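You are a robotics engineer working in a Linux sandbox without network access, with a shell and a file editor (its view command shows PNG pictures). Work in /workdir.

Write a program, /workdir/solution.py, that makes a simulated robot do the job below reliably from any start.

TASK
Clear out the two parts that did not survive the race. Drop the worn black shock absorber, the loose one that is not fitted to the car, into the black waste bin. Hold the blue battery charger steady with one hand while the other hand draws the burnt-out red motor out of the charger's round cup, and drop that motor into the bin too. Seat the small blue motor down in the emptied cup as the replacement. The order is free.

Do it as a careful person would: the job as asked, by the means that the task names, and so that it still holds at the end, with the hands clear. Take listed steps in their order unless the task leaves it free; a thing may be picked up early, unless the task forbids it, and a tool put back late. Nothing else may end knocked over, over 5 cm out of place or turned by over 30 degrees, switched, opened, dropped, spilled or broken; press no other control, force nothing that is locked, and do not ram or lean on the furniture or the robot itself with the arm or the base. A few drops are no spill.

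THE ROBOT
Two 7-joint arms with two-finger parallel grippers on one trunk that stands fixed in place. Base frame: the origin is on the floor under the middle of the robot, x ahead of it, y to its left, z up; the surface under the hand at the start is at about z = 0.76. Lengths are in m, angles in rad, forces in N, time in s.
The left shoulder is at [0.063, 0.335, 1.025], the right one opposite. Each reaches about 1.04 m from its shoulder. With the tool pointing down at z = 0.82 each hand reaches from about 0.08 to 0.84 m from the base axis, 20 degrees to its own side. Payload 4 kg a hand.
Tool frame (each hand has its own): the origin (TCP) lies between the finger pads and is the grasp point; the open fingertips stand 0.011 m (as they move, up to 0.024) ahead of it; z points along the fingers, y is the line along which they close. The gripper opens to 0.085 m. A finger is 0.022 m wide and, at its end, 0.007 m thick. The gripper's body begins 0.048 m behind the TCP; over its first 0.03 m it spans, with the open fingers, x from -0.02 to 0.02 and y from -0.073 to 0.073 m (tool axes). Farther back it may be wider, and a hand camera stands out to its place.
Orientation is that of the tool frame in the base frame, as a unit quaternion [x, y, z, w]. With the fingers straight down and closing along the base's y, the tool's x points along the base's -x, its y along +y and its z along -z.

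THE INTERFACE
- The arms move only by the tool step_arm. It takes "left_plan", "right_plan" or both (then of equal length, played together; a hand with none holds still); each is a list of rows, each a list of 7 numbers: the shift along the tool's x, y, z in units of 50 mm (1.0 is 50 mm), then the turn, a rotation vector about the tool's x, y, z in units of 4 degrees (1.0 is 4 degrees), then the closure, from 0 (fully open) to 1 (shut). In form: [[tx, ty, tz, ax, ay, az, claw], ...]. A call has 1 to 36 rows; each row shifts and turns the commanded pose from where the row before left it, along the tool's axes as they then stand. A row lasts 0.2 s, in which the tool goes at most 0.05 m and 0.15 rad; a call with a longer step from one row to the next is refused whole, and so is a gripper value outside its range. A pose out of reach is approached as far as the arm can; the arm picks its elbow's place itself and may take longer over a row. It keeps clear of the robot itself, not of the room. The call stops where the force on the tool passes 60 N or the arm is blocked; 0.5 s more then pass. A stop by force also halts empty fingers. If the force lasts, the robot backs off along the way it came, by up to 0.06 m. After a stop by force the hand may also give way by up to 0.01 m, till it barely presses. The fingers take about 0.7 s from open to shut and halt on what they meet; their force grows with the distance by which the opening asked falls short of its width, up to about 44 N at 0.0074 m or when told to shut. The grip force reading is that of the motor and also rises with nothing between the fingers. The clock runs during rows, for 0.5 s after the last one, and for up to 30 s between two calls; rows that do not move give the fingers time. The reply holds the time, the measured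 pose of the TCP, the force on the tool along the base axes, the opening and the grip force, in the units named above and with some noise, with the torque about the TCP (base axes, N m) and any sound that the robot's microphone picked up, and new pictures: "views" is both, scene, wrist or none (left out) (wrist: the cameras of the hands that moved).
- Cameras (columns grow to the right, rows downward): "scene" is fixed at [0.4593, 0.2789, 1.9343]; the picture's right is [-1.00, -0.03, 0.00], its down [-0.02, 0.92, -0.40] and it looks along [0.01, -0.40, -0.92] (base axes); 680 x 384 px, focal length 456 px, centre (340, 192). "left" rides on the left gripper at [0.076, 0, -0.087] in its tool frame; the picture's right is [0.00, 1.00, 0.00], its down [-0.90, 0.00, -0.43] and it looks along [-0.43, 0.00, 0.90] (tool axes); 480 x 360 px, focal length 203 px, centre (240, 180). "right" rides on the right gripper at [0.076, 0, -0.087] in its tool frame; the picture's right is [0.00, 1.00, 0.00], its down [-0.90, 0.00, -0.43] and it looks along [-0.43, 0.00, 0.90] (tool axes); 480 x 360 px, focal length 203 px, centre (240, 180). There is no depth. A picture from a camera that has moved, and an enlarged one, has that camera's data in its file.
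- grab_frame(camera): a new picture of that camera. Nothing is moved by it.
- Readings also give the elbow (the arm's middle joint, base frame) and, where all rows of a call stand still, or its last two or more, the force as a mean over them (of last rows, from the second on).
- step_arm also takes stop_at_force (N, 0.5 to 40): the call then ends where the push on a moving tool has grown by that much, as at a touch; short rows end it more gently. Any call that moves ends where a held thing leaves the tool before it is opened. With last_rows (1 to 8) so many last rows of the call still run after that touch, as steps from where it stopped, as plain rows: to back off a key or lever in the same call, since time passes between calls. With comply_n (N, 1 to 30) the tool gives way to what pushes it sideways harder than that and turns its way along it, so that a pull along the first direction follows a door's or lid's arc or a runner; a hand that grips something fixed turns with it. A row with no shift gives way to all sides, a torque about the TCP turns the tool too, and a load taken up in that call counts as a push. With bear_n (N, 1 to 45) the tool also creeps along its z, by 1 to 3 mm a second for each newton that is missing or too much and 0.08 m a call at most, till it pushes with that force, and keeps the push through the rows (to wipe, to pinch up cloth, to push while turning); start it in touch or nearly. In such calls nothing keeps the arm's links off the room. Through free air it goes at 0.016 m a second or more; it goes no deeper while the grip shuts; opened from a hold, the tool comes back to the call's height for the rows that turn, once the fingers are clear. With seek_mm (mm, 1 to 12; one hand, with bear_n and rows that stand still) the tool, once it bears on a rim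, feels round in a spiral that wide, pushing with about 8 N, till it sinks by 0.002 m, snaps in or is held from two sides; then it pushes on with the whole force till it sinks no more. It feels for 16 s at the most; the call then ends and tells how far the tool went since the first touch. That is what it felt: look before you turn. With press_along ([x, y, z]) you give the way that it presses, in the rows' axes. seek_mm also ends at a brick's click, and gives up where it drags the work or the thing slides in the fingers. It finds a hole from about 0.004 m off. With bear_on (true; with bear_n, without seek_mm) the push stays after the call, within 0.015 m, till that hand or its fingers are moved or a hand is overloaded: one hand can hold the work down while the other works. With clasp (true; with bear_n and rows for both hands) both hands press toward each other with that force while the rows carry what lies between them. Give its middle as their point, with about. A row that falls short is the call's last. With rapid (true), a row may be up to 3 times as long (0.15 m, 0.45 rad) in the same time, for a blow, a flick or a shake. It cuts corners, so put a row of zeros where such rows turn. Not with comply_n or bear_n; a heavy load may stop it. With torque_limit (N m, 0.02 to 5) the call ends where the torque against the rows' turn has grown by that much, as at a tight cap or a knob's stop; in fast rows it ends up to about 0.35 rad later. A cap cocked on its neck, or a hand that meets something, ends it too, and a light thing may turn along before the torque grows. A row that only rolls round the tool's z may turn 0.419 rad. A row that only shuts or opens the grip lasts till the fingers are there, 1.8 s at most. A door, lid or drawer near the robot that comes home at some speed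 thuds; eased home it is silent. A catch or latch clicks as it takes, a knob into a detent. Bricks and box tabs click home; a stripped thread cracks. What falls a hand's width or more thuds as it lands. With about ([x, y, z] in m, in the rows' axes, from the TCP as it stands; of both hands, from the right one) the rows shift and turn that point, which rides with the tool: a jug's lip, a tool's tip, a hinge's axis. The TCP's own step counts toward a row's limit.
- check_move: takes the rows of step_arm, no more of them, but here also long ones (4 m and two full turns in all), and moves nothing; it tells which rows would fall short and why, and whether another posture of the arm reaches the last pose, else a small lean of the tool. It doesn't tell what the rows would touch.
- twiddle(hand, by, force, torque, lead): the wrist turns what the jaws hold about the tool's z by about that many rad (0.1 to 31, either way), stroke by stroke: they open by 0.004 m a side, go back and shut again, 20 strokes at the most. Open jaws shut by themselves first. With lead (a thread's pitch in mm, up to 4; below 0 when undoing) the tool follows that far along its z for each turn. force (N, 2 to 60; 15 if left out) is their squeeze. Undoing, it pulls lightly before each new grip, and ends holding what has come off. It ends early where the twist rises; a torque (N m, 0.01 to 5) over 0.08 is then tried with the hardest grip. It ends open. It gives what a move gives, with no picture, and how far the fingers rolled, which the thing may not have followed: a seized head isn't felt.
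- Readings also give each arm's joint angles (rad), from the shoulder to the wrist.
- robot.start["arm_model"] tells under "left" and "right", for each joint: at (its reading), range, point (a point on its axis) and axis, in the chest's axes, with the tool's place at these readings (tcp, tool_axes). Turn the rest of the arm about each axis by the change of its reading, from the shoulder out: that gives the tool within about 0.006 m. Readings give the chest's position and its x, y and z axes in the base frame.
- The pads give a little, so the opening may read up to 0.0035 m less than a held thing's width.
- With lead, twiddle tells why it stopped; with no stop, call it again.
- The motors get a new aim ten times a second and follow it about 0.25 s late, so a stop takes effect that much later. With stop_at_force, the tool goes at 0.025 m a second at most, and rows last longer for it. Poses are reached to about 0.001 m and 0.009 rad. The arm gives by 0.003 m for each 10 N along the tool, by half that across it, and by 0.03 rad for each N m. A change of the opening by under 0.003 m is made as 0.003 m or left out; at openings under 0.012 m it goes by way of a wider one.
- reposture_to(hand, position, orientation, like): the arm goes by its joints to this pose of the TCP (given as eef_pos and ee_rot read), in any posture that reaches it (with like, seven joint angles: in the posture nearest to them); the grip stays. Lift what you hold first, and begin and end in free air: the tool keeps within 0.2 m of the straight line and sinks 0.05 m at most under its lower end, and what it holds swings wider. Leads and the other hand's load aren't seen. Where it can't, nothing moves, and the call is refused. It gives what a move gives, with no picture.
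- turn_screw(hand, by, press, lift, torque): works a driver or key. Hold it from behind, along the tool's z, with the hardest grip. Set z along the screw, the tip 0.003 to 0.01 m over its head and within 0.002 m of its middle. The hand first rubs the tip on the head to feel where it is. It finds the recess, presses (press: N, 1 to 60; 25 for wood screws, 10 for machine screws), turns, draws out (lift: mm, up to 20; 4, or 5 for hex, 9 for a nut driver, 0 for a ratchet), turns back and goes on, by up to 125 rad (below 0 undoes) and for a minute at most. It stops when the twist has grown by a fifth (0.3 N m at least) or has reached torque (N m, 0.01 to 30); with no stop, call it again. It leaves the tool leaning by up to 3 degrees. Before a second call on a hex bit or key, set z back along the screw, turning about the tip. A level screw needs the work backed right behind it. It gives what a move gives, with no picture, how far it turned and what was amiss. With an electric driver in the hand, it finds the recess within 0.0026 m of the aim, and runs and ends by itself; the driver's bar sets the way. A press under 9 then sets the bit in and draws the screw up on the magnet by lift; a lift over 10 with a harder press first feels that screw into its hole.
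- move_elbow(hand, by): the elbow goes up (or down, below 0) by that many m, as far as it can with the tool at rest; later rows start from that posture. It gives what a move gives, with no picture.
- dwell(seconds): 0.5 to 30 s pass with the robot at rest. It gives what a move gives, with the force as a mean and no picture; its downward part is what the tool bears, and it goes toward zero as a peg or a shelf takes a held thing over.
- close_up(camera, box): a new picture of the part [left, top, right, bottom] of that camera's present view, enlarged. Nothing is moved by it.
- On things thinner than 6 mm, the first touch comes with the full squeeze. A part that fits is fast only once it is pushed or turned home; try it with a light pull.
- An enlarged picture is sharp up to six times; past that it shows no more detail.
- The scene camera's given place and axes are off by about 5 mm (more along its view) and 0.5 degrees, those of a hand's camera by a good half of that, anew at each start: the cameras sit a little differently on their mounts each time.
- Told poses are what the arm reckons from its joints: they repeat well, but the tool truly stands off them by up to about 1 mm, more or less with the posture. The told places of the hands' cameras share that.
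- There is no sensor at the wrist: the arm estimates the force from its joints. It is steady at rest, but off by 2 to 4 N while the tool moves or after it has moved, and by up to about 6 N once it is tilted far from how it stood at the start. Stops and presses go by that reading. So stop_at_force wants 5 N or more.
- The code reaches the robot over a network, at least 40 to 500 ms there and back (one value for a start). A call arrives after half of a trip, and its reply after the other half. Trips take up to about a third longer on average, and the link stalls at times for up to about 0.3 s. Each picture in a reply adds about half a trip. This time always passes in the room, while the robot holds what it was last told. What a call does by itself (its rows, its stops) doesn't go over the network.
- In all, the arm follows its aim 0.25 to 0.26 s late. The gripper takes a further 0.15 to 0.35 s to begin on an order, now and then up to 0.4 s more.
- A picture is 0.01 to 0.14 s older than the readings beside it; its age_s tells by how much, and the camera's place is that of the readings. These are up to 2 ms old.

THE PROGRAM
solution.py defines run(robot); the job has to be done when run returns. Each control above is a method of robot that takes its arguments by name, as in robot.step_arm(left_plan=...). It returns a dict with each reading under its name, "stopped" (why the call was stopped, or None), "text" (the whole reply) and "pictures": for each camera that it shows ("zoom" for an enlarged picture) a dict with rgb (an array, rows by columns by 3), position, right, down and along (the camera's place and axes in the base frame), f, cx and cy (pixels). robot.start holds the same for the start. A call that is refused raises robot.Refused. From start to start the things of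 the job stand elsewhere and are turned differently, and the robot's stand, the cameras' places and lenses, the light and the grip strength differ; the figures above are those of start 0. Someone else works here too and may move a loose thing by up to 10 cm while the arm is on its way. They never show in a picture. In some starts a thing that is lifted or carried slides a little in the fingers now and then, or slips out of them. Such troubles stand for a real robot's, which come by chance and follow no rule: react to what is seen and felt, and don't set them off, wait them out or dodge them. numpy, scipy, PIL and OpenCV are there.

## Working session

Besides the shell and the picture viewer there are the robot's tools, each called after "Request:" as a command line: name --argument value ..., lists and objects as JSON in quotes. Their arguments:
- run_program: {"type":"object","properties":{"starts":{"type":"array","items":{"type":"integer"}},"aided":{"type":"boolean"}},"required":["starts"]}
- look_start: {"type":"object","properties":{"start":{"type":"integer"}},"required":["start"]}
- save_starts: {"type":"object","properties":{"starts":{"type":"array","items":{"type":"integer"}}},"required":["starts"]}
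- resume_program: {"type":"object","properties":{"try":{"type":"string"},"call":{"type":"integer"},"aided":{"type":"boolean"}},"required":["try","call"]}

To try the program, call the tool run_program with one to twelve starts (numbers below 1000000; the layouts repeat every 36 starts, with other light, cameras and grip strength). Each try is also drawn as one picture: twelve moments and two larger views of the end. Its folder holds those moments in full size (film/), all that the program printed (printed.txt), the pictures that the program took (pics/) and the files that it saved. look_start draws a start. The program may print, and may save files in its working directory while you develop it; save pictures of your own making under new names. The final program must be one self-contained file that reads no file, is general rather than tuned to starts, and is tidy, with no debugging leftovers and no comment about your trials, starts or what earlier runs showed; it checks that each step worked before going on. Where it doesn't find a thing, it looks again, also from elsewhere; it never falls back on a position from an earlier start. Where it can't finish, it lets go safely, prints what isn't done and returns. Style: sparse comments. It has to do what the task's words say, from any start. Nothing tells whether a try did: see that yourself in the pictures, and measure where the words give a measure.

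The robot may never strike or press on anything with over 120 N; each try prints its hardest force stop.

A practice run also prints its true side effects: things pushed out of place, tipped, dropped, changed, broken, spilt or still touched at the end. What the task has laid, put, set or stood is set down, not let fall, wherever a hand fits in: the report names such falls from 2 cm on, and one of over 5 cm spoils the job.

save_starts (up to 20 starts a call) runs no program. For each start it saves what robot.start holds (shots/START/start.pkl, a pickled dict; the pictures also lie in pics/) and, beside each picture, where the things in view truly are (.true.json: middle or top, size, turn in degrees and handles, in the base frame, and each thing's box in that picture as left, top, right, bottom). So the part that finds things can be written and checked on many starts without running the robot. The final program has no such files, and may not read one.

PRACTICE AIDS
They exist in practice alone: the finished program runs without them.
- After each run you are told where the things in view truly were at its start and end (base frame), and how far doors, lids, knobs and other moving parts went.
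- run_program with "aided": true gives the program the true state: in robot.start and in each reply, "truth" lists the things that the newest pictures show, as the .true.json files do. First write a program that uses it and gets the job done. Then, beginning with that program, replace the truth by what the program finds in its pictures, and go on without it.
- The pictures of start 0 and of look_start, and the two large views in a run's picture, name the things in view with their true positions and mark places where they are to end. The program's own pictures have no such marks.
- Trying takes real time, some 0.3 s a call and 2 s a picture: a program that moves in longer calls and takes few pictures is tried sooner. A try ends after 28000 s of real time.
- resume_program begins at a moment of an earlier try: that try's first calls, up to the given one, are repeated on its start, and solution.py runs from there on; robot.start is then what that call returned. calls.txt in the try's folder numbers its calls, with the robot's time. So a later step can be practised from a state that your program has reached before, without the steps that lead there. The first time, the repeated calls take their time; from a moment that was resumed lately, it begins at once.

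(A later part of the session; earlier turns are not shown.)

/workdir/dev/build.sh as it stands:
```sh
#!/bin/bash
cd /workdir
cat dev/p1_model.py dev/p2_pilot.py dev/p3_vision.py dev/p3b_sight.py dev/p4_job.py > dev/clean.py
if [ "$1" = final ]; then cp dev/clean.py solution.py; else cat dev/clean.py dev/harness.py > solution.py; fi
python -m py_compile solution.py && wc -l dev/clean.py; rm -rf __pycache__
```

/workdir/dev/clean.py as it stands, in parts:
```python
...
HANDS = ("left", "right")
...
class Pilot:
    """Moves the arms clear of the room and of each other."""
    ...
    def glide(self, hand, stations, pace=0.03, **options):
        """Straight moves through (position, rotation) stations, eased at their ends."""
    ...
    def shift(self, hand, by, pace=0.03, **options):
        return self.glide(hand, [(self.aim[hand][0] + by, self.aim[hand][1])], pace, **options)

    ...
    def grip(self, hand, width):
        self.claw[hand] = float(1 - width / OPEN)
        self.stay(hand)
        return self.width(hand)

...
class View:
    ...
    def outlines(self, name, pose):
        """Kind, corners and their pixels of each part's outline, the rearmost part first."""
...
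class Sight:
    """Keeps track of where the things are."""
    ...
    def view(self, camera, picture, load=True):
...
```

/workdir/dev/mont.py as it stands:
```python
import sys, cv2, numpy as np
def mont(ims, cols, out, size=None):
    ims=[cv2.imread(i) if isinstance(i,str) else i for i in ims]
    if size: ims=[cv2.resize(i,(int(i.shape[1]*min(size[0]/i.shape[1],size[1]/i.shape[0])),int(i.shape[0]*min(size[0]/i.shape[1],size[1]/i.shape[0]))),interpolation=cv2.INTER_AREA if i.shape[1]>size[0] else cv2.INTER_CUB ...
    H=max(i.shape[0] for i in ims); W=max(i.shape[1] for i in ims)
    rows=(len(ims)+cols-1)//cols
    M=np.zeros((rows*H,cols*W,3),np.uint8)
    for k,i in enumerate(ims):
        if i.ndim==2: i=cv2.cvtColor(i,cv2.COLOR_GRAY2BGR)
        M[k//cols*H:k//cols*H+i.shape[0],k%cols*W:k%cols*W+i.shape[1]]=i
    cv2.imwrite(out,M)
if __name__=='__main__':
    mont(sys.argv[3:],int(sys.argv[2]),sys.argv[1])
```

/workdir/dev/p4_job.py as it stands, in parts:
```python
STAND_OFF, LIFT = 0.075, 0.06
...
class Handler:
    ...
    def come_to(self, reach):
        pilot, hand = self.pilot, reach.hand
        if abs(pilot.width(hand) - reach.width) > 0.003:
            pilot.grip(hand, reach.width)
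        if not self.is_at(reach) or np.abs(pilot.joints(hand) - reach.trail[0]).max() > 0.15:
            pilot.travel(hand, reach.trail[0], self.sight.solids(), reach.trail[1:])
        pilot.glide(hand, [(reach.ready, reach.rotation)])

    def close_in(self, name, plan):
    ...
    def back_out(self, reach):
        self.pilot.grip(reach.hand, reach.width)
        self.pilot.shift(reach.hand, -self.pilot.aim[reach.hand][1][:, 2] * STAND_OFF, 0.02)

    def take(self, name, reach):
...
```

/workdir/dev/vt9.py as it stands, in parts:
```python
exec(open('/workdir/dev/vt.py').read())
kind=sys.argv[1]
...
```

Request:
run_program --starts '[0]' --aided true

```text
start 0: the program ran to its end; ended at 156 s after 78 calls; force stops 0; side effects: none; picture: runs/010_start0/film.png
truly, at the start (base frame, m): shock absorber middle [0.834, -0.078, 0.781], turned -90.0 degrees; waste bin middle [0.415, -0.238, 0.895], turned -76.0 degrees; battery charger middle [0.609, 0.106, 0.79], turned -174.0 degrees; electric motor middle [0.552, 0.121, 0.829], turned -174.0 degrees; electric motor middle [0.864, 0.167, 0.8], turned -70.0 degrees; charger motor cup top [0.552, 0.121, 0.802], turned -174.0 degrees
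truly, at the end (base frame, m): shock absorber middle [0.385, -0.313, 0.772], turned -17.0 degrees; waste bin middle [0.415, -0.238, 0.895], turned -76.0 degrees; battery charger middle [0.609, 0.106, 0.79], turned -174.0 degrees; electric motor middle [0.553, 0.122, 0.829], turned -79.0 degrees; charger motor cup top [0.552, 0.121, 0.802], turned -174.0 degrees; motor shaft middle [0.553, 0.122, 0.836], turned to 0.0 degrees (shut 0.0, open 360.0); charger mode dial middle [0.648, 0.164, 0.81], turned to 0.0 degrees (shut 0.0, open 120.0); charger start key middle [0.598, 0.16, 0.802], slid to -0.0 (shut 0.0, open 0.002); spray bottle trigger middle [0.835, -0.522, 0.985], turned to -0.0 degrees (shut 0.0, open 20.0); charger plug middle [0.626, -0.013, 0.781], turned -89.0 degrees; battery charger cord middle [0.539, -0.021, 0.789]
truly, parts that move: rear right car wheel turns from 0 (shut) to 360 (open) degrees: -0 at the start, -0 to -0 on the way, -0 at the end; rear suspension arm turns from 0 (shut) to 6 (open) degrees: -0 at the start, -0 to -0 on the way, -0 at the end; spur gear turns from 0 (shut) to 360 (open) degrees: -0 at the start, -0 to -0 on the way, -0 at the end; front left car wheel turns from 0 (shut) to 360 (open) degrees: -0 at the start, -0 to -0 on the way, -0 at the end; front right car wheel turns from 0 (shut) to 360 (open) degrees: -0 at the start, -0 to -0 on the way, -0 at the end; front suspension arm turns from 0 (shut) to 6 (open) degrees: -0 at the start, -0 to -0 on the way, -0 at the end; front suspension arm turns from 0 (shut) to 6 (open) degrees: -0 at the start, -0 to -0 on the way, -0 at the end; left steering hub turns from -18 (shut) to 18 (open) degrees: -0 at the start, -0 to -0 on the way, -0 at the end
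Done: the shock absorber and the red motor are in the bin, and the blue motor is in the cup.
```

```bash
cd /workdir; cat runs/010_start0/dbg.txt
```

```text
orient  t=0
 -> bench [0.900 0.080 0.760] 0 [0.420 -0.240 0.760] yaw0 err[5.0 -2.0] true yaw-76 tilt0 [0.617 0.108 0.800] yaw-174 err[8.0 2.0] true yaw-174 tilt0
search blue t=0
 look_down_on [0.850 0.030 0.793] t=0
  -> right
 = blue pic5 [0.865 0.166 0.800] ax[0.00 0.00 1.00] err[0.8 -1.1 0.0] true yaw-70 tilt0
 = shock pic5 [0.835 -0.078 0.781] ax[-0.07 -1.00 0.00] err[1.2 -0.1 0.0] true yaw-90 tilt0
= red pic5 [0.560 0.124 0.829] ax[0.00 0.00 1.00] err[8.1 3.4 0.0] true yaw-174 tilt0
discard shock t=10
 pick_up shock t=10
  close_in shock t=10
   come_to r [0.830 -0.082 0.801] az56 t30 w36 m-0.4 t=10
   = shock pic7 [0.835 -0.078 0.781] ax[-0.15 -0.99 -0.00] err[0.7 -0.2 0.0] true yaw-90 tilt0
   come_to r [0.830 -0.082 0.801] az57 t30 w36 m-0.1 t=19
  pinch r [0.830 -0.082 0.801] az57 t30 w36 m-0.1 t=22
   -> width 0.0160
 throw_away  t=29
  carry  t=29
   -> [0.420 -0.240 1.100] tilt 0
  = bin pic9 [0.412 -0.240 0.760] yaw0 err[-3.0 -2.0] true yaw-76 tilt0
  lower_into_bin  t=37
   -> [0.402 -0.250 0.950]
  # step_arm 41.0 ['heard: thud']
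discard red t=46
 draw_red  t=46
  close_in charger t=46
   come_to r [0.674 0.047 0.827] az6 t5 w22 m5.6 t=46
   = charger pic11 [0.607 0.106 0.800] yaw-173 err[-1.8 -0.3] true yaw-174 tilt0
   come_to r [0.665 0.045 0.827] az7 t5 w22 m5.7 t=56
  pinch r [0.665 0.045 0.827] az7 t5 w22 m5.7 t=59
   -> width 0.0040
  close_in red t=66
   come_to l [0.551 0.125 0.851] az-100 t20 w60 m1.4 t=66
   = red pic13 [0.553 0.121 0.827] ax[0.00 0.00 1.00] err[0.7 -0.1 -2.0] true yaw-174 tilt0
   come_to l [0.553 0.124 0.849] az-100 t20 w60 m1.6 t=74
  pinch l [0.553 0.124 0.849] az-100 t20 w60 m1.6 t=77
   -> width 0.0356
  # step_arm 87.8 ['stopped in row 3 (right hand): the held thing left the tool; the commanded pose is now the measured one']
 throw_away  t=88
  carry  t=88
   park right t=88
   -> [0.412 -0.240 1.100] tilt 15
  = bin pic15 [0.417 -0.232 0.760] yaw0 err[2.0 6.0] true yaw-76 tilt0
  lower_into_bin  t=101
   -> [0.417 -0.242 0.850]
seat_blue  t=112
 pick_up blue t=112
  close_in blue t=112
   come_to l [0.861 0.166 0.822] az-10 t20 w60 m2.3 t=112
   = blue pic17 [0.865 0.167 0.800] ax[0.00 0.00 1.00] err[1.2 -0.4 0.0] true yaw-70 tilt0
   come_to l [0.862 0.167 0.822] az-10 t20 w60 m2.5 t=125
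  pinch l [0.862 0.167 0.822] az-10 t20 w60 m2.5 t=131
   -> width 0.0353
 hover  t=140
  carry  t=140
   -> [0.547 0.122 0.911] tilt 20
 lower_into_cup  t=144
  in_hand  t=144
   -> pic19 moved [-1.3 0.3 1.3] [0.549 0.122 0.887] ax[-0.00 -0.00 1.00] err[0.4 -0.4 -2.0] true yaw-79 tilt0
  = charger pic20 [0.610 0.106 0.800] yaw-174 err[1.3 -0.4] true yaw-174 tilt0
  # step_arm 149.1 ["stopped in row 5 (left hand): the force on the tool changed by as much as was asked; the commanded pose now lies on the row's line, as far along as the tool got"]
  -> True base [0.5537 0.1215 0.8003] F[0.0 2.0 2.6]
 = blue pic20 [0.554 0.121 0.827] ax[-0.00 -0.00 1.00] err[4.7 -0.6 -61.7] true yaw-79 tilt0
 = charger pic22 [0.611 0.106 0.800] yaw-174 err[1.7 -0.5] true yaw-174 tilt0
 = blue pic23 [0.554 0.122 0.827] ax[0.00 0.00 1.00] err[0.8 -0.0 -2.0] true yaw-79 tilt0
park left t=152
end t 156.0 cpu 30
```

View /workdir/runs/010_start0/film.png

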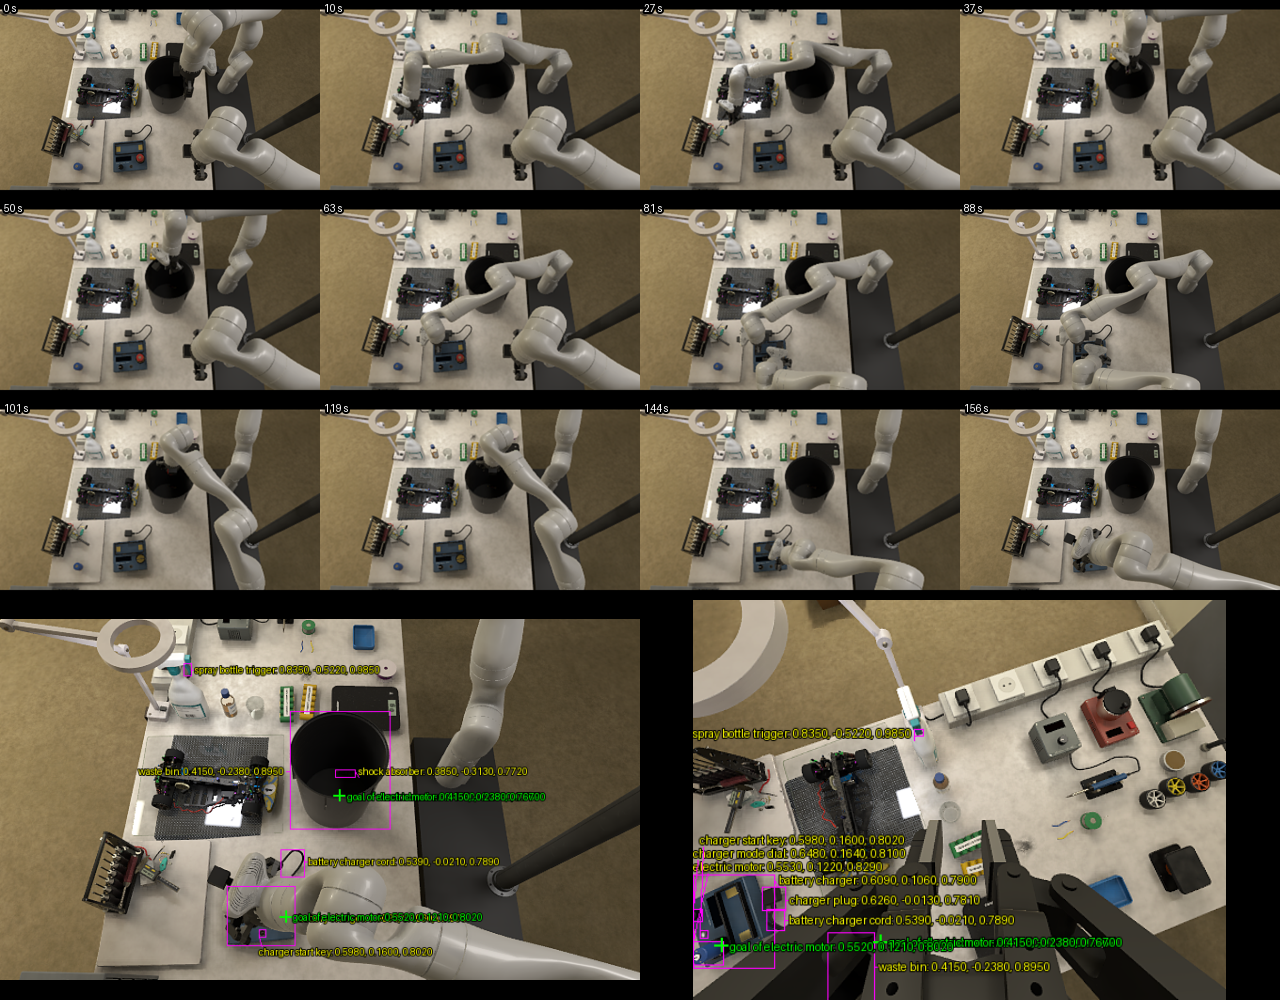

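```bash
cd /workdir && python - <<'EOF'
p='dev/p4_job.py'; s=open(p).read()
s=s.replace('''        self.pilot.grip(reach.hand, reach.width)
        self.pilot.shift(reach.hand, -self.pilot.aim[reach.hand][1][:, 2] * STAND_OFF, 0.02)
''','''        pilot, hand = self.pilot, reach.hand
        pilot.grip(hand, reach.width)
        p, r = pilot.aim[hand]
        for _ in range(2):
            if not pilot.glide(hand, [(p - r[:, 2] * STAND_OFF, r)], 0.02):
                break
''')
open(p,'w').write(s)
EOF
dev/build.sh
cat > dev/rl.py <<'EOF'
"""Replay helper: rebuild views from a run's log."""
import sys,pickle,glob; sys.path.insert(0,'/workdir/dev')
from mont import mont
exec(open('/workdir/dev/clean.py').read())
class Rb:
    def __init__(s,st): s.start=st
def load(run):
    d=pickle.load(open(glob.glob(f'/workdir/runs/{run}*/log.pkl')[0],'rb'))
    pilot=Pilot(Rb(d['start'])); sight=Sight(pilot); sight.white=d['white']; sight.mount=d['mount']
    return d['log'],pilot,sight
def at(L,pilot,sight,n,load=True):
    l=[l for l in L if l['n']==n][0]; pilot.state=l['state']; pilot.load=dict(l['load']); sight.known=dict(l['known'])
    for h in HANDS: pilot.aim[h]=pilot.pose(h)
    return l,sight.view(l['cam'],l['pic'],load)
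def show(v,items=(),k=1):
    im=np.clip(v.colour[:,:,::-1]*200,0,255); im=(im*(0.55+0.45*v.free[...,None])+(1-v.free[...,None])*[0,40,0]).astype(np.uint8)
    im=cv2.resize(im,None,fx=k,fy=k,interpolation=cv2.INTER_CUBIC)
    for n,pose in items:
        for _,_,poly in v.outlines(n,pose): cv2.polylines(im,[np.round(np.clip((poly+.5)*k-.5,-1e4,1e4)*16).astype(np.int32)],True,(0,255,255),1,cv2.LINE_AA,4)
    return im
if __name__=='__main__':
    ims=[]
    for a in sys.argv[1:]:
        if '_' in a: L,pilot,sight=load(a+'/..' if False else a); tag=a; continue
        l,v=at(L,pilot,sight,int(a))
        im=show(v,[(n,p) for n,p in l['known'].items() if n in('red','blue','shock')]); cv2.putText(im,f'{tag} {a}',(3,14),0,0.5,(0,0,255),1); ims.append(cv2.resize(im,(480,360)))
    while len(ims)%3 and len(ims)>3: ims.append(ims[0]*0)
    cv2.imwrite('/workdir/v/rl.png',np.vstack([np.hstack(ims[i:i+3]) for i in range(0,len(ims),3)]))
EOF
sed -i "s#glob.glob(f'/workdir/runs/{run}\*/log.pkl')\[0\]#f'/workdir/runs/{run}/log.pkl'#" dev/rl.py; python dev/rl.py 010_start0 4 5 6 10 12 14
```

```text
1639 dev/clean.py
```

View /workdir/v/rl.png

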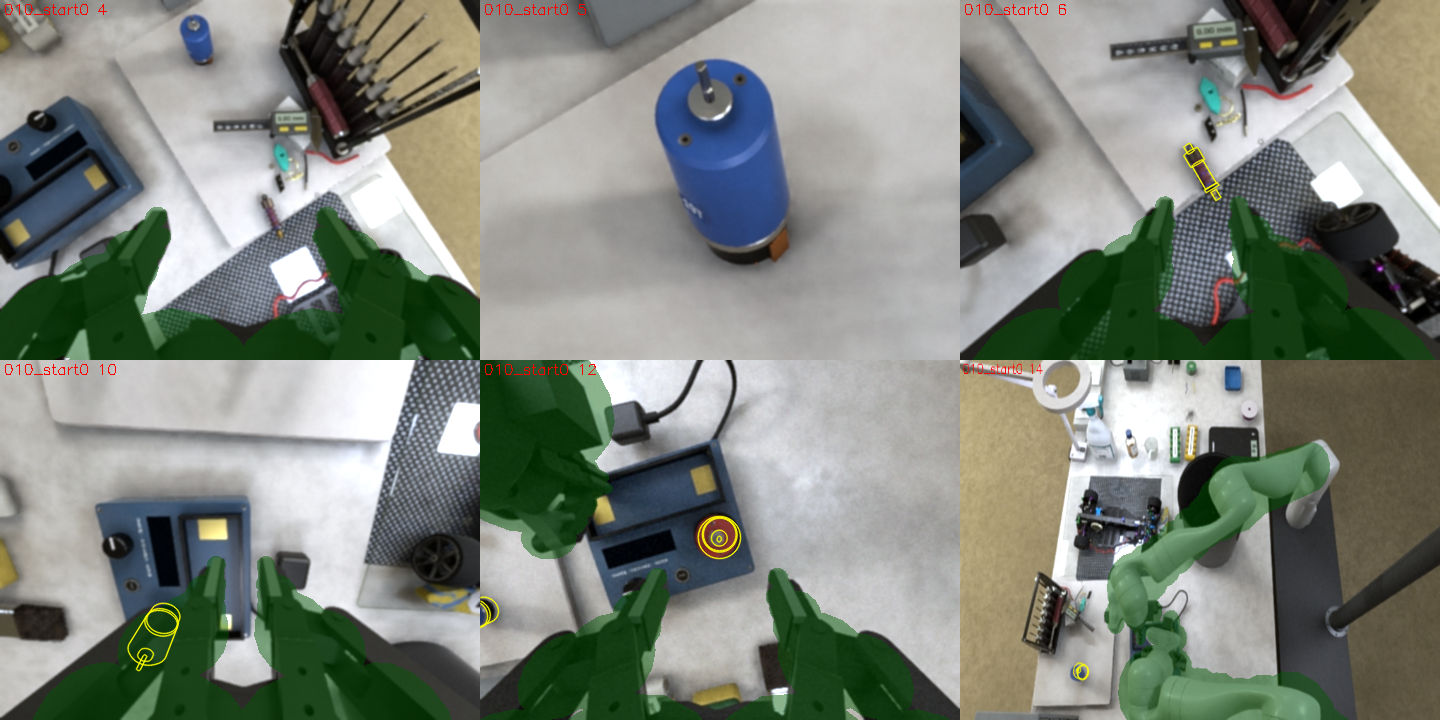

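Request:
run_program --starts '[3,4,11,12,13,14]' --aided true

```text
start 3: the program ran to its end; ended at 339 s after 147 calls; force stops 0; side effects: none; picture: runs/011_start3/film.png
truly, at the start (base frame, m): shock absorber middle [0.834, -0.178, 0.781], turned -90.0 degrees; waste bin middle [0.277, -0.16, 0.895], turned 97.0 degrees; battery charger middle [0.579, 0.053, 0.79], turned -103.0 degrees; electric motor middle [0.545, 0.004, 0.829], turned -103.0 degrees; electric motor middle [0.811, 0.057, 0.8], turned -14.0 degrees; charger motor cup top [0.545, 0.004, 0.802], turned -103.0 degrees
truly, at the end (base frame, m): waste bin middle [0.277, -0.16, 0.895], turned 97.0 degrees; battery charger middle [0.579, 0.053, 0.79], turned -103.0 degrees; electric motor middle [0.399, 0.062, 0.778], turned 81.0 degrees; charger motor cup top [0.545, 0.004, 0.802], turned -103.0 degrees; upper wheel nuts drawer middle [0.93, 0.316, 1.008], slid to 0.0 (shut 0.0, open 0.125); drive pins drawer middle [0.93, 0.413, 1.008], slid to 0.0 (shut 0.0, open 0.125); upper washers drawer middle [0.93, 0.219, 1.008], slid to 0.0 (shut 0.0, open 0.125); upper screws drawer middle [0.93, 0.51, 1.008], slid to 0.0 (shut 0.0, open 0.125); lower wheel nuts drawer middle [0.93, 0.316, 0.935], slid to 0.0 (shut 0.0, open 0.125); shocks drawer middle [0.93, 0.413, 0.935], slid to 0.0 (shut 0.0, open 0.125); lower washers drawer middle [0.93, 0.219, 0.935], slid to 0.0 (shut 0.0, open 0.125); sponge middle [0.59, 0.28, 0.776]; battery charger cord middle [0.713, -0.062, 0.794]; front right car wheel middle [0.656, -0.277, 0.793], turned to -0.0 degrees (shut 0.0, open 360.0); battery pack middle [0.668, 0.27, 0.771], turned -82.0 degrees; 32 mm spur gear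 middle [0.888, 0.33, 0.847], turned -90.0 degrees
truly, parts that move: front right car wheel turns from 0 (shut) to 360 (open) degrees: -0 at the start, -0 to -0 on the way, -0 at the end; front suspension arm turns from 0 (shut) to 6 (open) degrees: -0 at the start, -0 to -0 on the way, -0 at the end; rear right car wheel turns from 0 (shut) to 360 (open) degrees: -0 at the start, -0 to -0 on the way, -0 at the end; spur gear turns from 0 (shut) to 360 (open) degrees: -0 at the start, -0 to -0 on the way, -0 at the end; rear suspension arm turns from 0 (shut) to 6 (open) degrees: -0 at the start, -0 to -0 on the way, -0 at the end; charger start key slides from 0 (shut) to 2 (open) mm: -0 at the start, -0 to -0 on the way, -0 at the end; charger mode dial turns from 0 (shut) to 120 (open) degrees: 0 at the start, 0 to 0 on the way, 0 at the end; lower washers drawer slides from 0 (shut) to 125 (open) mm: 0 at the start, 0 to 0 on the way, 0 at the end
Not done: the blue motor is not in the cup (reposture_to was refused: it found no way there; nothing moved).

start 4: the program ran to its end; ended at 163 s after 75 calls; force stops 0; side effects: none; picture: runs/011_start4/film.png
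truly, at the start (base frame, m): shock absorber middle [0.884, -0.078, 0.781], turned -90.0 degrees; waste bin middle [0.354, -0.206, 0.895], turned 104.0 degrees; battery charger middle [0.685, 0.027, 0.79], turned 9.0 degrees; electric motor middle [0.743, 0.014, 0.829], turned 9.0 degrees; electric motor middle [0.99, 0.169, 0.8], turned -31.0 degrees; charger motor cup top [0.743, 0.014, 0.802], turned 9.0 degrees
truly, at the end (base frame, m): shock absorber middle [0.326, -0.21, 0.772], turned 92.0 degrees; waste bin middle [0.354, -0.208, 0.895], turned 105.0 degrees; battery charger middle [0.685, 0.027, 0.79], turned 9.0 degrees; electric motor middle [0.35, -0.274, 0.793], turned 17.0 degrees; electric motor middle [0.98, 0.087, 0.791], turned -48.0 degrees; charger motor cup top [0.743, 0.014, 0.802], turned 9.0 degrees; charger mode dial middle [0.649, -0.034, 0.81], turned to 0.0 degrees (shut 0.0, open 120.0); front right car wheel middle [0.706, -0.177, 0.793], turned to -0.0 degrees (shut 0.0, open 360.0); charger start key middle [0.699, -0.026, 0.802], slid to -0.0 (shut 0.0, open 0.002); front suspension arm middle [0.701, -0.212, 0.782], turned to -0.0 degrees (shut 0.0, open 6.0)
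truly, parts that move: motor shaft turns from 0 (shut) to 360 (open) degrees: 0 at the start, 0 to 0 on the way, 0 at the end; motor shaft turns from 0 (shut) to 360 (open) degrees: -0 at the start, -0 to -0 on the way, -0 at the end; front right car wheel turns from 0 (shut) to 360 (open) degrees: -0 at the start, -0 to -0 on the way, -0 at the end; rear right car wheel turns from 0 (shut) to 360 (open) degrees: -0 at the start, -0 to -0 on the way, -0 at the end; charger mode dial turns from 0 (shut) to 120 (open) degrees: 0 at the start, 0 to 0 on the way, 0 at the end; motor shaft turns from 0 (shut) to 360 (open) degrees: 0 at the start, 0 to 1.8 on the way, 0.4 at the end; charger start key slides from 0 (shut) to 2 (open) mm: -0 at the start, -0 to -0 on the way, -0 at the end; front suspension arm turns from 0 (shut) to 6 (open) degrees: -0 at the start, -0 to -0 on the way, -0 at the end
Not done: the blue motor is not in the cup (no hand can get at the blue motor).

start 11: the program ran to its end; ended at 125 s after 62 calls; force stops 0; side effects: none; picture: runs/011_start11/film.png
truly, at the start (base frame, m): shock absorber middle [0.884, -0.078, 0.781], turned -90.0 degrees; waste bin middle [0.393, -0.214, 0.895], turned 35.0 degrees; battery charger middle [0.593, 0.116, 0.79], turned -50.0 degrees; electric motor middle [0.611, 0.06, 0.829], turned -50.0 degrees; electric motor middle [0.86, 0.194, 0.8], turned -19.0 degrees; charger motor cup top [0.611, 0.06, 0.802], turned -50.0 degrees; charger mode dial middle [0.523, 0.116, 0.81], turned to 0.0 degrees (shut 0.0, open 120.0)
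truly, at the end (base frame, m): shock absorber middle [0.884, -0.078, 0.781], turned -90.0 degrees; waste bin middle [0.394, -0.215, 0.895], turned 35.0 degrees; battery charger middle [0.593, 0.116, 0.79], turned -50.0 degrees; electric motor middle [0.461, -0.218, 0.782], turned -149.0 degrees; electric motor middle [0.611, 0.06, 0.829], turned -19.0 degrees; charger motor cup top [0.611, 0.06, 0.802], turned -50.0 degrees; motor shaft middle [0.611, 0.06, 0.836], turned to -0.0 degrees (shut 0.0, open 360.0); charger mode dial middle [0.523, 0.116, 0.81], turned to 0.0 degrees (shut 0.0, open 120.0); charger start key middle [0.554, 0.077, 0.802], slid to -0.0 (shut 0.0, open 0.002); front right car wheel middle [0.706, -0.177, 0.793], turned to -0.0 degrees (shut 0.0, open 360.0); right steering hub middle [0.709, -0.193, 0.792], turned to -0.0 degrees (shut -18.0, open 18.0); front suspension arm middle [0.701, -0.212, 0.782], turned to -0.0 degrees (shut 0.0, open 6.0)
truly, parts that move: charger mode dial turns from 0 (shut) to 120 (open) degrees: 0 at the start, 0 to 0 on the way, 0 at the end; motor shaft turns from 0 (shut) to 360 (open) degrees: -0 at the start, -0 to 10.2 on the way, -0 at the end; charger start key slides from 0 (shut) to 2 (open) mm: -0 at the start, -0 to -0 on the way, -0 at the end; front right car wheel turns from 0 (shut) to 360 (open) degrees: -0 at the start, -0 to -0 on the way, -0 at the end; lower washers drawer slides from 0 (shut) to 125 (open) mm: 0 at the start, 0 to 0 on the way, 0 at the end; upper bearings drawer slides from 0 (shut) to 125 (open) mm: 0 at the start, 0 to 0 on the way, 0 at the end; right steering hub turns from -18 (shut) to 18 (open) degrees: -0 at the start, -0 to -0 on the way, -0 at the end; front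 suspension arm turns from 0 (shut) to 6 (open) degrees: -0 at the start, -0 to -0 on the way, -0 at the end
Not done: the shock absorber is not in the bin (no hand can get at the shock absorber).

start 12: the program ran to its end; ended at 193 s after 101 calls; force stops 0; side effects: none; picture: runs/011_start12/film.png
truly, at the start (base frame, m): shock absorber middle [0.834, -0.028, 0.781], turned -90.0 degrees; waste bin middle [0.331, -0.09, 0.895], turned -64.0 degrees; battery charger middle [0.615, 0.166, 0.79], turned -79.0 degrees; electric motor middle [0.604, 0.108, 0.829], turned -79.0 degrees; electric motor middle [0.877, 0.256, 0.8], turned -117.0 degrees; charger motor cup top [0.604, 0.108, 0.802], turned -79.0 degrees
truly, at the end (base frame, m): waste bin middle [0.33, -0.092, 0.895], turned -64.0 degrees; battery charger middle [0.615, 0.166, 0.79], turned -79.0 degrees; electric motor middle [0.604, 0.108, 0.829], turned -119.0 degrees; charger motor cup top [0.604, 0.108, 0.802], turned -79.0 degrees; motor shaft middle [0.604, 0.108, 0.836], turned to -0.0 degrees (shut 0.0, open 360.0); charger mode dial middle [0.553, 0.2, 0.81], turned to 0.0 degrees (shut 0.0, open 120.0); charger start key middle [0.562, 0.15, 0.802], slid to -0.0 (shut 0.0, open 0.002); front right car wheel middle [0.656, -0.127, 0.793], turned to -0.0 degrees (shut 0.0, open 360.0); battery charger cord middle [0.753, 0.126, 0.811]; front suspension arm middle [0.651, -0.162, 0.782], turned to -0.0 degrees (shut 0.0, open 6.0); front left car wheel middle [0.644, -0.276, 0.793], turned to -0.0 degrees (shut 0.0, open 360.0); front suspension arm middle [0.645, -0.241, 0.782], turned to -0.0 degrees (shut 0.0, open 6.0); model car chassis middle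 [0.765, -0.204, 0.817], turned -90.0 degrees
truly, parts that move: motor shaft turns from 0 (shut) to 360 (open) degrees: -0 at the start, -5.5 to -0 on the way, -0 at the end; motor shaft turns from 0 (shut) to 360 (open) degrees: -0 at the start, -0 to -0 on the way, -0 at the end; motor shaft turns from 0 (shut) to 360 (open) degrees: -0 at the start, -0 to -0 on the way, -0 at the end; rear right car wheel turns from 0 (shut) to 360 (open) degrees: -0 at the start, -0 to -0 on the way, -0 at the end; rear suspension arm turns from 0 (shut) to 6 (open) degrees: -0 at the start, -0 to -0 on the way, -0 at the end; spur gear turns from 0 (shut) to 360 (open) degrees: -0 at the start, -0 to -0 on the way, -0 at the end; front right car wheel turns from 0 (shut) to 360 (open) degrees: -0 at the start, -0 to -0 on the way, -0 at the end; charger start key slides from 0 (shut) to 2 (open) mm: -0 at the start, -0 to -0 on the way, -0 at the end
Done: the shock absorber and the red motor are in the bin, and the blue motor is in the cup.

start 13: the program ran to its end; ended at 132 s after 56 calls; force stops 0; side effects: none; picture: runs/011_start13/film.png
truly, at the start (base frame, m): shock absorber middle [0.834, -0.128, 0.781], turned -90.0 degrees; waste bin middle [0.329, -0.308, 0.895], turned 93.0 degrees; battery charger middle [0.595, 0.059, 0.79], turned -124.0 degrees; electric motor middle [0.546, 0.026, 0.829], turned -124.0 degrees; electric motor middle [0.854, 0.147, 0.8], turned 147.0 degrees; charger motor cup top [0.546, 0.026, 0.802], turned -124.0 degrees
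truly, at the end (base frame, m): waste bin middle [0.328, -0.309, 0.895], turned 93.0 degrees; battery charger middle [0.595, 0.059, 0.79], turned -124.0 degrees; electric motor middle [0.308, -0.373, 0.794], turned -112.0 degrees; electric motor middle [0.854, 0.147, 0.8], turned 147.0 degrees; charger motor cup top [0.546, 0.026, 0.802], turned -124.0 degrees; front right car wheel middle [0.656, -0.227, 0.793], turned to -0.0 degrees (shut 0.0, open 360.0); battery charger cord middle [0.71, -0.034, 0.795]; front suspension arm middle [0.651, -0.262, 0.782], turned to -0.0 degrees (shut 0.0, open 6.0)
truly, parts that move: front left car wheel turns from 0 (shut) to 360 (open) degrees: -0 at the start, -0 to -0 on the way, -0 at the end; left steering hub turns from -18 (shut) to 18 (open) degrees: -0 at the start, -0 to -0 on the way, -0 at the end; front suspension arm turns from 0 (shut) to 6 (open) degrees: -0 at the start, -0 to -0 on the way, -0 at the end; front suspension arm turns from 0 (shut) to 6 (open) degrees: -0 at the start, -0 to -0 on the way, -0 at the end; front suspension arm turns from 0 (shut) to 6 (open) degrees: -0 at the start, -0 to -0 on the way, -0 at the end; right steering hub turns from -18 (shut) to 18 (open) degrees: -0 at the start, -0 to -0 on the way, -0 at the end; front right car wheel turns from 0 (shut) to 360 (open) degrees: -0 at the start, -0 to -0 on the way, -0 at the end; kitchen scale tare button slides from 0 (shut) to 2 (open) mm: -0 at the start, -0 to -0 on the way, -0 at the end
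Not done: the blue motor is not in the cup (no hand can get at the blue motor).

start 14: the program ran to its end; ended at 250 s after 116 calls; force stops 0; side effects: none; picture: runs/011_start14/film.png
truly, at the start (base frame, m): shock absorber middle [0.834, -0.128, 0.781], turned -90.0 degrees; waste bin middle [0.318, -0.157, 0.895], turned -116.0 degrees; battery charger middle [0.475, 0.121, 0.79], turned -95.0 degrees; electric motor middle [0.448, 0.068, 0.829], turned -95.0 degrees; electric motor middle [0.815, 0.158, 0.8], turned 116.0 degrees; charger motor cup top [0.448, 0.068, 0.802], turned -95.0 degrees
truly, at the end (base frame, m): waste bin middle [0.318, -0.157, 0.895], turned -116.0 degrees; battery charger middle [0.475, 0.121, 0.79], turned -95.0 degrees; electric motor middle [0.449, 0.069, 0.829], turned 104.0 degrees; charger motor cup top [0.448, 0.068, 0.802], turned -95.0 degrees; motor shaft middle [0.449, 0.069, 0.836], turned to -0.0 degrees (shut 0.0, open 360.0); upper washers drawer middle [0.93, 0.269, 1.008], slid to 0.0 (shut 0.0, open 0.125); front right car wheel middle [0.656, -0.227, 0.793], turned to -0.0 degrees (shut 0.0, open 360.0); charger mode dial middle [0.426, 0.171, 0.81], turned to 0.0 degrees (shut 0.0, open 120.0); charger plug middle [0.559, -0.005, 0.781], turned -89.0 degrees; charger start key middle [0.42, 0.121, 0.802], slid to -0.0 (shut 0.0, open 0.002); front suspension arm middle [0.651, -0.262, 0.782], turned to -0.0 degrees (shut 0.0, open 6.0)
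truly, parts that move: front right car wheel turns from 0 (shut) to 360 (open) degrees: -0 at the start, -0 to -0 on the way, -0 at the end; rear right car wheel turns from 0 (shut) to 360 (open) degrees: -0 at the start, -0 to -0 on the way, -0 at the end; rear suspension arm turns from 0 (shut) to 6 (open) degrees: -0 at the start, -0 to -0 on the way, -0 at the end; spur gear turns from 0 (shut) to 360 (open) degrees: -0 at the start, -0 to -0 on the way, -0 at the end; charger start key slides from 0 (shut) to 2 (open) mm: -0 at the start, -0 to -0 on the way, -0 at the end; charger mode dial turns from 0 (shut) to 120 (open) degrees: 0 at the start, 0 to 0 on the way, 0 at the end; front suspension arm turns from 0 (shut) to 6 (open) degrees: -0 at the start, -0 to -0 on the way, -0 at the end; front suspension arm turns from 0 (shut) to 6 (open) degrees: -0 at the start, -0 to -0 on the way, -0 at the end
Done: the shock absorber and the red motor are in the bin, and the blue motor is in the cup.
```

```bash
cd /workdir; for s in 3 4; do echo "=== $s"; cut -c1-170 runs/011_start$s/dbg.txt; done
```

```text
=== 3
orient  t=0
 -> bench [0.892 -0.024 0.760] 0 [0.280 -0.165 0.760] yaw0 err[3.0 -5.0] true yaw97 tilt0 [0.587 0.050 0.800] yaw-103 err[8.0 -3.0] true yaw-103 tilt0
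search blue t=0
 look_down_on [0.842 -0.074 0.793] t=0
  -> right
 = blue pic5 [0.812 0.060 0.800] ax[0.00 0.00 1.00] err[1.4 2.5 0.0] true yaw-14 tilt0
 = shock pic5 [0.835 -0.176 0.781] ax[-0.14 -0.99 0.00] err[1.5 2.1 0.0] true yaw-90 tilt0
= red pic5 [0.553 0.001 0.829] ax[0.00 0.00 1.00] err[8.3 -2.7 0.0] true yaw-103 tilt0
discard shock t=10
 pick_up shock t=10
  close_in shock t=10
   come_to r [0.832 -0.181 0.801] az62 t30 w36 m-0.1 t=10
   = shock pic7 [0.835 -0.177 0.781] ax[-0.15 -0.99 -0.00] err[1.1 1.4 0.0] true yaw-90 tilt0
   come_to r [0.832 -0.182 0.801] az67 t30 w36 m-0.0 t=22
  pinch r [0.832 -0.182 0.801] az67 t30 w36 m-0.0 t=25
   -> width 0.0158
 throw_away  t=32
  carry  t=32
   -> [0.280 -0.165 1.100] tilt 0
  = bin pic9 [0.280 -0.161 0.760] yaw0 err[3.0 -1.0] true yaw97 tilt0
  lower_into_bin  t=39
   -> [0.280 -0.161 0.970]
  # step_arm 43.1 ['heard: thud']
discard red t=48
 draw_red  t=48
  close_in charger t=48
   come_to l [0.642 0.113 0.827] az167 t5v w22 m5.8 t=48
   = charger pic11 [0.577 0.053 0.800] yaw-103 err[-1.6 -0.2] true yaw-103 tilt0
   come_to l [0.633 0.115 0.827] az167 t5v w22 m6.1 t=61
  pinch l [0.633 0.115 0.827] az167 t5v w22 m6.1 t=64
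   -> width 0.0040
  close_in red t=70
   come_to r [0.544 0.001 0.851] az90 t20 w60 m1.4 t=70
   = red pic13 [0.546 0.006 0.827] ax[0.00 0.00 1.00] err[0.8 1.6 -2.0] true yaw-103 tilt0
   come_to r [0.546 0.002 0.849] az90 t20 w60 m1.6 t=78
  pinch r [0.546 0.002 0.849] az90 t20 w60 m1.6 t=80
   -> width 0.0353
 throw_away  t=91
  carry  t=91
   -> [0.280 -0.161 1.100] tilt 0
  = bin pic15 [0.279 -0.162 0.760] yaw0 err[2.0 -2.0] true yaw97 tilt0
  lower_into_bin  t=97
   -> [0.299 -0.172 0.850]
seat_blue  t=108
 pick_up blue t=108
  close_in blue t=108
   come_to l [0.809 0.061 0.822] az-20 t20 w60 m2.5 t=108
   = blue pic17 [0.812 0.057 0.800] ax[0.00 0.00 1.00] err[0.8 0.3 0.0] true yaw-14 tilt0
   come_to l [0.808 0.059 0.822] az-20 t20 w60 m2.6 t=119
  pinch l [0.808 0.059 0.822] az-20 t20 w60 m2.6 t=123
   -> width 0.0356
 hover  t=130
  carry  t=130
   # step_arm 132.9 ['stopped in row 6 (left hand): the held thing left the tool; the commanded pose is now the measured one']
   !! Slipped the blue motor slipped out of the fingers
seat_blue  t=137
 search blue t=137
  look_down_on [0.692 0.005 0.793] t=137
   -> left
  = blue pic20 [0.763 0.031 0.791] ax[0.99 0.16 0.00] err[1.7 1.2 0.0] true yaw-77 tilt89
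 pick_up blue t=139
  close_in blue t=139
   !! NoWay no hand can get at the blue motor
  close_in blue t=139
   come_to l [0.772 0.033 0.801] az9 t20 w60 m1.4 t=139
   = blue pic22 [0.763 0.031 0.791] ax[0.99 0.17 0.00] err[2.1 0.8 0.0] true yaw-77 tilt89
   come_to l [0.772 0.032 0.801] az10 t20 w60 m1.5 t=150
  pinch l [0.772 0.032 0.801] az10 t20 w60 m1.5 t=152
   -> width 0.0349
  put_down  t=159
   hover  t=159
    carry  t=159
     park right t=159
     -> [0.512 -0.173 0.848] tilt 20
   # step_arm 176.4 ["stopped in row 6 (left hand): the force on the tool changed by as much as was asked; the commanded pose now lies on the row's line, as far along as 
   = blue pic22 [0.520 -0.167 0.778] ax[-0.77 -0.64 -0.00] err[196.6 -17.3 -4.3] true yaw-20 tilt90
  close_in blue t=179
   come_to l [0.510 -0.175 0.788] az40 t0 w60 m1.2 t=179
   = blue pic24 [0.520 -0.167 0.778] ax[-0.77 -0.64 -0.00] err[0.8 0.1 0.0] true yaw126 tilt91
   come_to l [0.510 -0.175 0.788] az40 t0 w60 m1.2 t=188
  pinch l [0.510 -0.175 0.788] az40 t0 w60 m1.2 t=192
   -> width 0.0349
 hover  t=199
  carry  t=199
   -> [0.537 0.012 0.901] tilt 90
 lower_into_cup  t=205
  in_hand  t=205
   -> pic26 moved [0.7 0.3 0.9] [0.544 0.004 0.890] ax[-0.00 0.00 1.00] err[-1.3 1.8 2.9] true yaw-62 tilt5
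  NOT SEEN charger pic26
  search charger t=205
   forget charger pic26
   look_down_on [0.591 0.033 0.793] t=205
    park left t=205
    -> right
   = charger pic29 [0.580 0.054 0.800] yaw-103 err[1.3 1.0] true yaw-103 tilt0
   lumps 14 [0.502 0.182] [0.518 0.214] cords 59
  -> False base [0.6443 0.3683 1.2015] F[2.1 3.8 -2.0]
 hover  t=218
  carry  t=218
   park right t=218
   -> [0.538 0.012 0.901] tilt 90
 lower_into_cup  t=231
  in_hand  t=231
   -> pic31 moved [0.5 -0.7 -0.9] [0.547 0.007 0.890] ax[-0.00 0.00 1.00] err[-3.5 2.6 4.2] true yaw-47 tilt10
  NOT SEEN charger pic31
  search charger t=231
   forget charger pic31
   look_down_on [0.591 0.029 0.793] t=231
    park left t=231
    -> right
   = charger pic34 [0.580 0.055 0.800] yaw-103 err[1.2 1.6] true yaw-103 tilt0
   lumps 12 [0.502 0.187] [0.518 0.211] cords 64
  -> False base [0.6440 0.3674 1.2023] F[2.4 3.0 -2.9]
 hover  t=246
  carry  t=246
   park right t=246
   -> [0.538 0.012 0.900] tilt 90
 lower_into_cup  t=259
  in_hand  t=259
   -> pic36 moved [-1.8 -0.3 4.7] [0.548 0.005 0.886] ax[-0.08 0.05 1.00] err[-4.2 3.8 4.5] true yaw-47 tilt14
  NOT SEEN charger pic36
  search charger t=259
   forget charger pic36
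   look_down_on [0.591 0.029 0.793] t=259
    park left t=259
    -> right
   = charger pic39 [0.580 0.054 0.800] yaw-103 err[1.4 1.2] true yaw-103 tilt0
   lumps 12 [0.502 0.186] [0.518 0.210] cords 63
  -> False base [0.6474 0.3690 1.1994] F[2.1 1.7 -1.5]
 hover  t=273
  carry  t=273
   park right t=273
   -> [0.536 0.007 0.903] tilt 84
 lower_into_cup  t=284
  in_hand  t=284
   -> pic41 moved [-4.4 0.4 9.4] [0.551 0.005 0.883] ax[-0.15 0.03 0.99] err[-0.1 0.2 4.7] true yaw-22 tilt10
  NOT SEEN charger pic41
  search charger t=284
   forget charger pic41
   look_down_on [0.593 0.031 0.793] t=284
    park left t=284
    -> right
   = charger pic44 [0.580 0.054 0.800] yaw-103 err[1.0 1.4] true yaw-103 tilt0
   lumps 12 [0.496 0.189] [0.512 0.213] cords 63
  -> False base [0.6050 0.0962 1.2922] F[2.0 3.5 -1.5]
 !! Trouble the blue motor does not go into the cup
put_down  t=296
 hover  t=296
  carry  t=296
   -> [0.371 0.065 0.850] tilt 15
 # step_arm 307.1 ["stopped in row 6 (left hand): the force on the tool changed by as much as was asked; the commanded pose now lies on the row's line, as far along as th
 = blue pic44 [0.393 0.063 0.782] ax[-1.00 0.09 0.00] err[-208.2 -51.3 -509.4] true yaw12 tilt92
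seat_blue  t=310
 pick_up blue t=310
  close_in blue t=310
   come_to r [0.376 0.064 0.791] az-5 t25 w60 m2.0 t=310
    park left t=317
    !! Trouble reposture_to was refused: it found no way there; nothing moved
seat_blue  t=322
 pick_up blue t=322
  close_in blue t=322
   come_to r [0.376 0.064 0.791] az-5 t25 w60 m2.0 t=322
    !! Trouble reposture_to was refused: it found no way there; nothing moved
seat_blue  t=322
 pick_up blue t=322
  close_in blue t=322
   come_to r [0.376 0.064 0.791] az-5 t25 w60 m2.0 t=322
    !! Trouble reposture_to was refused: it found no way there; nothing moved
park right t=322
end t 339.4 cpu 78
=== 4
orient  t=0
 -> bench [0.932 0.076 0.760] 0 [0.355 -0.210 0.760] yaw0 err[1.0 -4.0] true yaw104 tilt0 [0.683 0.028 0.800] yaw10 err[-2.0 1.0] true yaw9 tilt0
search blue t=0
 look_down_on [0.882 0.026 0.793] t=0
  -> left
 = blue pic5 [0.990 0.169 0.800] ax[0.00 0.00 1.00] err[-0.5 -0.3 0.0] true yaw-31 tilt0
 = shock pic5 [0.884 -0.076 0.781] ax[-0.11 -0.99 0.00] err[-0.3 2.2 0.0] true yaw-90 tilt0
= red pic5 [0.741 0.016 0.829] ax[0.00 0.00 1.00] err[-2.0 1.9 0.0] true yaw9 tilt0
discard shock t=11
 pick_up shock t=11
  close_in shock t=11
   come_to r [0.874 -0.081 0.800] az44 t45 w46 m-1.8 t=11
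   = shock pic7 [0.884 -0.078 0.781] ax[-0.15 -0.99 0.00] err[-0.1 0.4 0.0] true yaw-90 tilt0
   come_to r [0.874 -0.083 0.800] az41 t45 w46 m-1.4 t=22
  pinch r [0.874 -0.083 0.800] az41 t45 w46 m-1.4 t=26
   -> width 0.0165
 throw_away  t=33
  carry  t=33
   -> [0.355 -0.210 1.100] tilt 0
  = bin pic9 [0.351 -0.206 0.760] yaw0 err[-3.0 0.0] true yaw104 tilt0
  lower_into_bin  t=40
   -> [0.351 -0.206 0.970]
  # step_arm 43.4 ['heard: thud']
discard red t=48
 draw_red  t=48
  close_in charger t=48
   come_to l [0.615 0.084 0.828] az10 t15 w22 m5.3 t=48
   = charger pic11 [0.685 0.026 0.800] yaw10 err[0.0 -0.9] true yaw9 tilt0
   come_to l [0.618 0.082 0.828] az10 t15 w22 m5.6 t=59
  pinch l [0.618 0.082 0.828] az10 t15 w22 m5.6 t=61
   -> width 0.0039
  close_in red t=67
   come_to r [0.741 0.010 0.851] az60 t20 w60 m1.4 t=67
   = red pic13 [0.742 0.014 0.827] ax[0.00 0.00 1.00] err[-0.6 0.1 -2.0] true yaw9 tilt0
   come_to r [0.741 0.011 0.849] az60 t20 w60 m1.6 t=75
  pinch r [0.741 0.011 0.849] az60 t20 w60 m1.6 t=78
   -> width 0.0356
 throw_away  t=88
  carry  t=88
   park left t=88
   -> [0.351 -0.206 1.100] tilt 0
  = bin pic15 [0.352 -0.210 0.760] yaw0 err[-2.0 -4.0] true yaw104 tilt0
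  lower_into_bin  t=98
   -> [0.352 -0.230 0.850]
seat_blue  t=109
 pick_up blue t=109
  close_in blue t=109
   come_to l [0.982 0.170 0.820] az-10 t45 w60 m1.5 t=109
   = blue pic17 [0.990 0.169 0.800] ax[0.00 0.00 1.00] err[-0.2 -0.4 0.0] true yaw-31 tilt0
   come_to l [0.983 0.170 0.820] az-10 t45 w60 m1.6 t=118
  pinch l [0.983 0.170 0.820] az-10 t45 w60 m1.6 t=122
   !! Trouble the grip missed
seat_blue  t=128
 pick_up blue t=128
  close_in blue t=128
   come_to l [0.982 0.167 0.818] az10 t55 w60 m1.1 t=128
   = blue pic19 [0.976 0.098 0.800] ax[-0.77 0.64 -0.03] err[-4.3 11.1 9.1] true yaw-48 tilt90
   come_to l [0.959 0.112 0.805] az-40 t62 w60 m1.3 t=135
   = blue pic21 [0.986 0.093 0.791] ax[-0.71 -0.70 0.00] err[6.1 5.6 0.0] true yaw-48 tilt90
   !! NoWay no hand can get at the blue motor
  close_in blue t=145
   !! NoWay no hand can get at the blue motor
seat_blue  t=145
 pick_up blue t=145
  close_in blue t=145
   !! NoWay no hand can get at the blue motor
  close_in blue t=145
   !! NoWay no hand can get at the blue motor
seat_blue  t=145
 pick_up blue t=145
  close_in blue t=145
   !! NoWay no hand can get at the blue motor
  close_in blue t=145
   !! NoWay no hand can get at the blue motor
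park left t=145
park right t=161
end t 162.8 cpu 38
```

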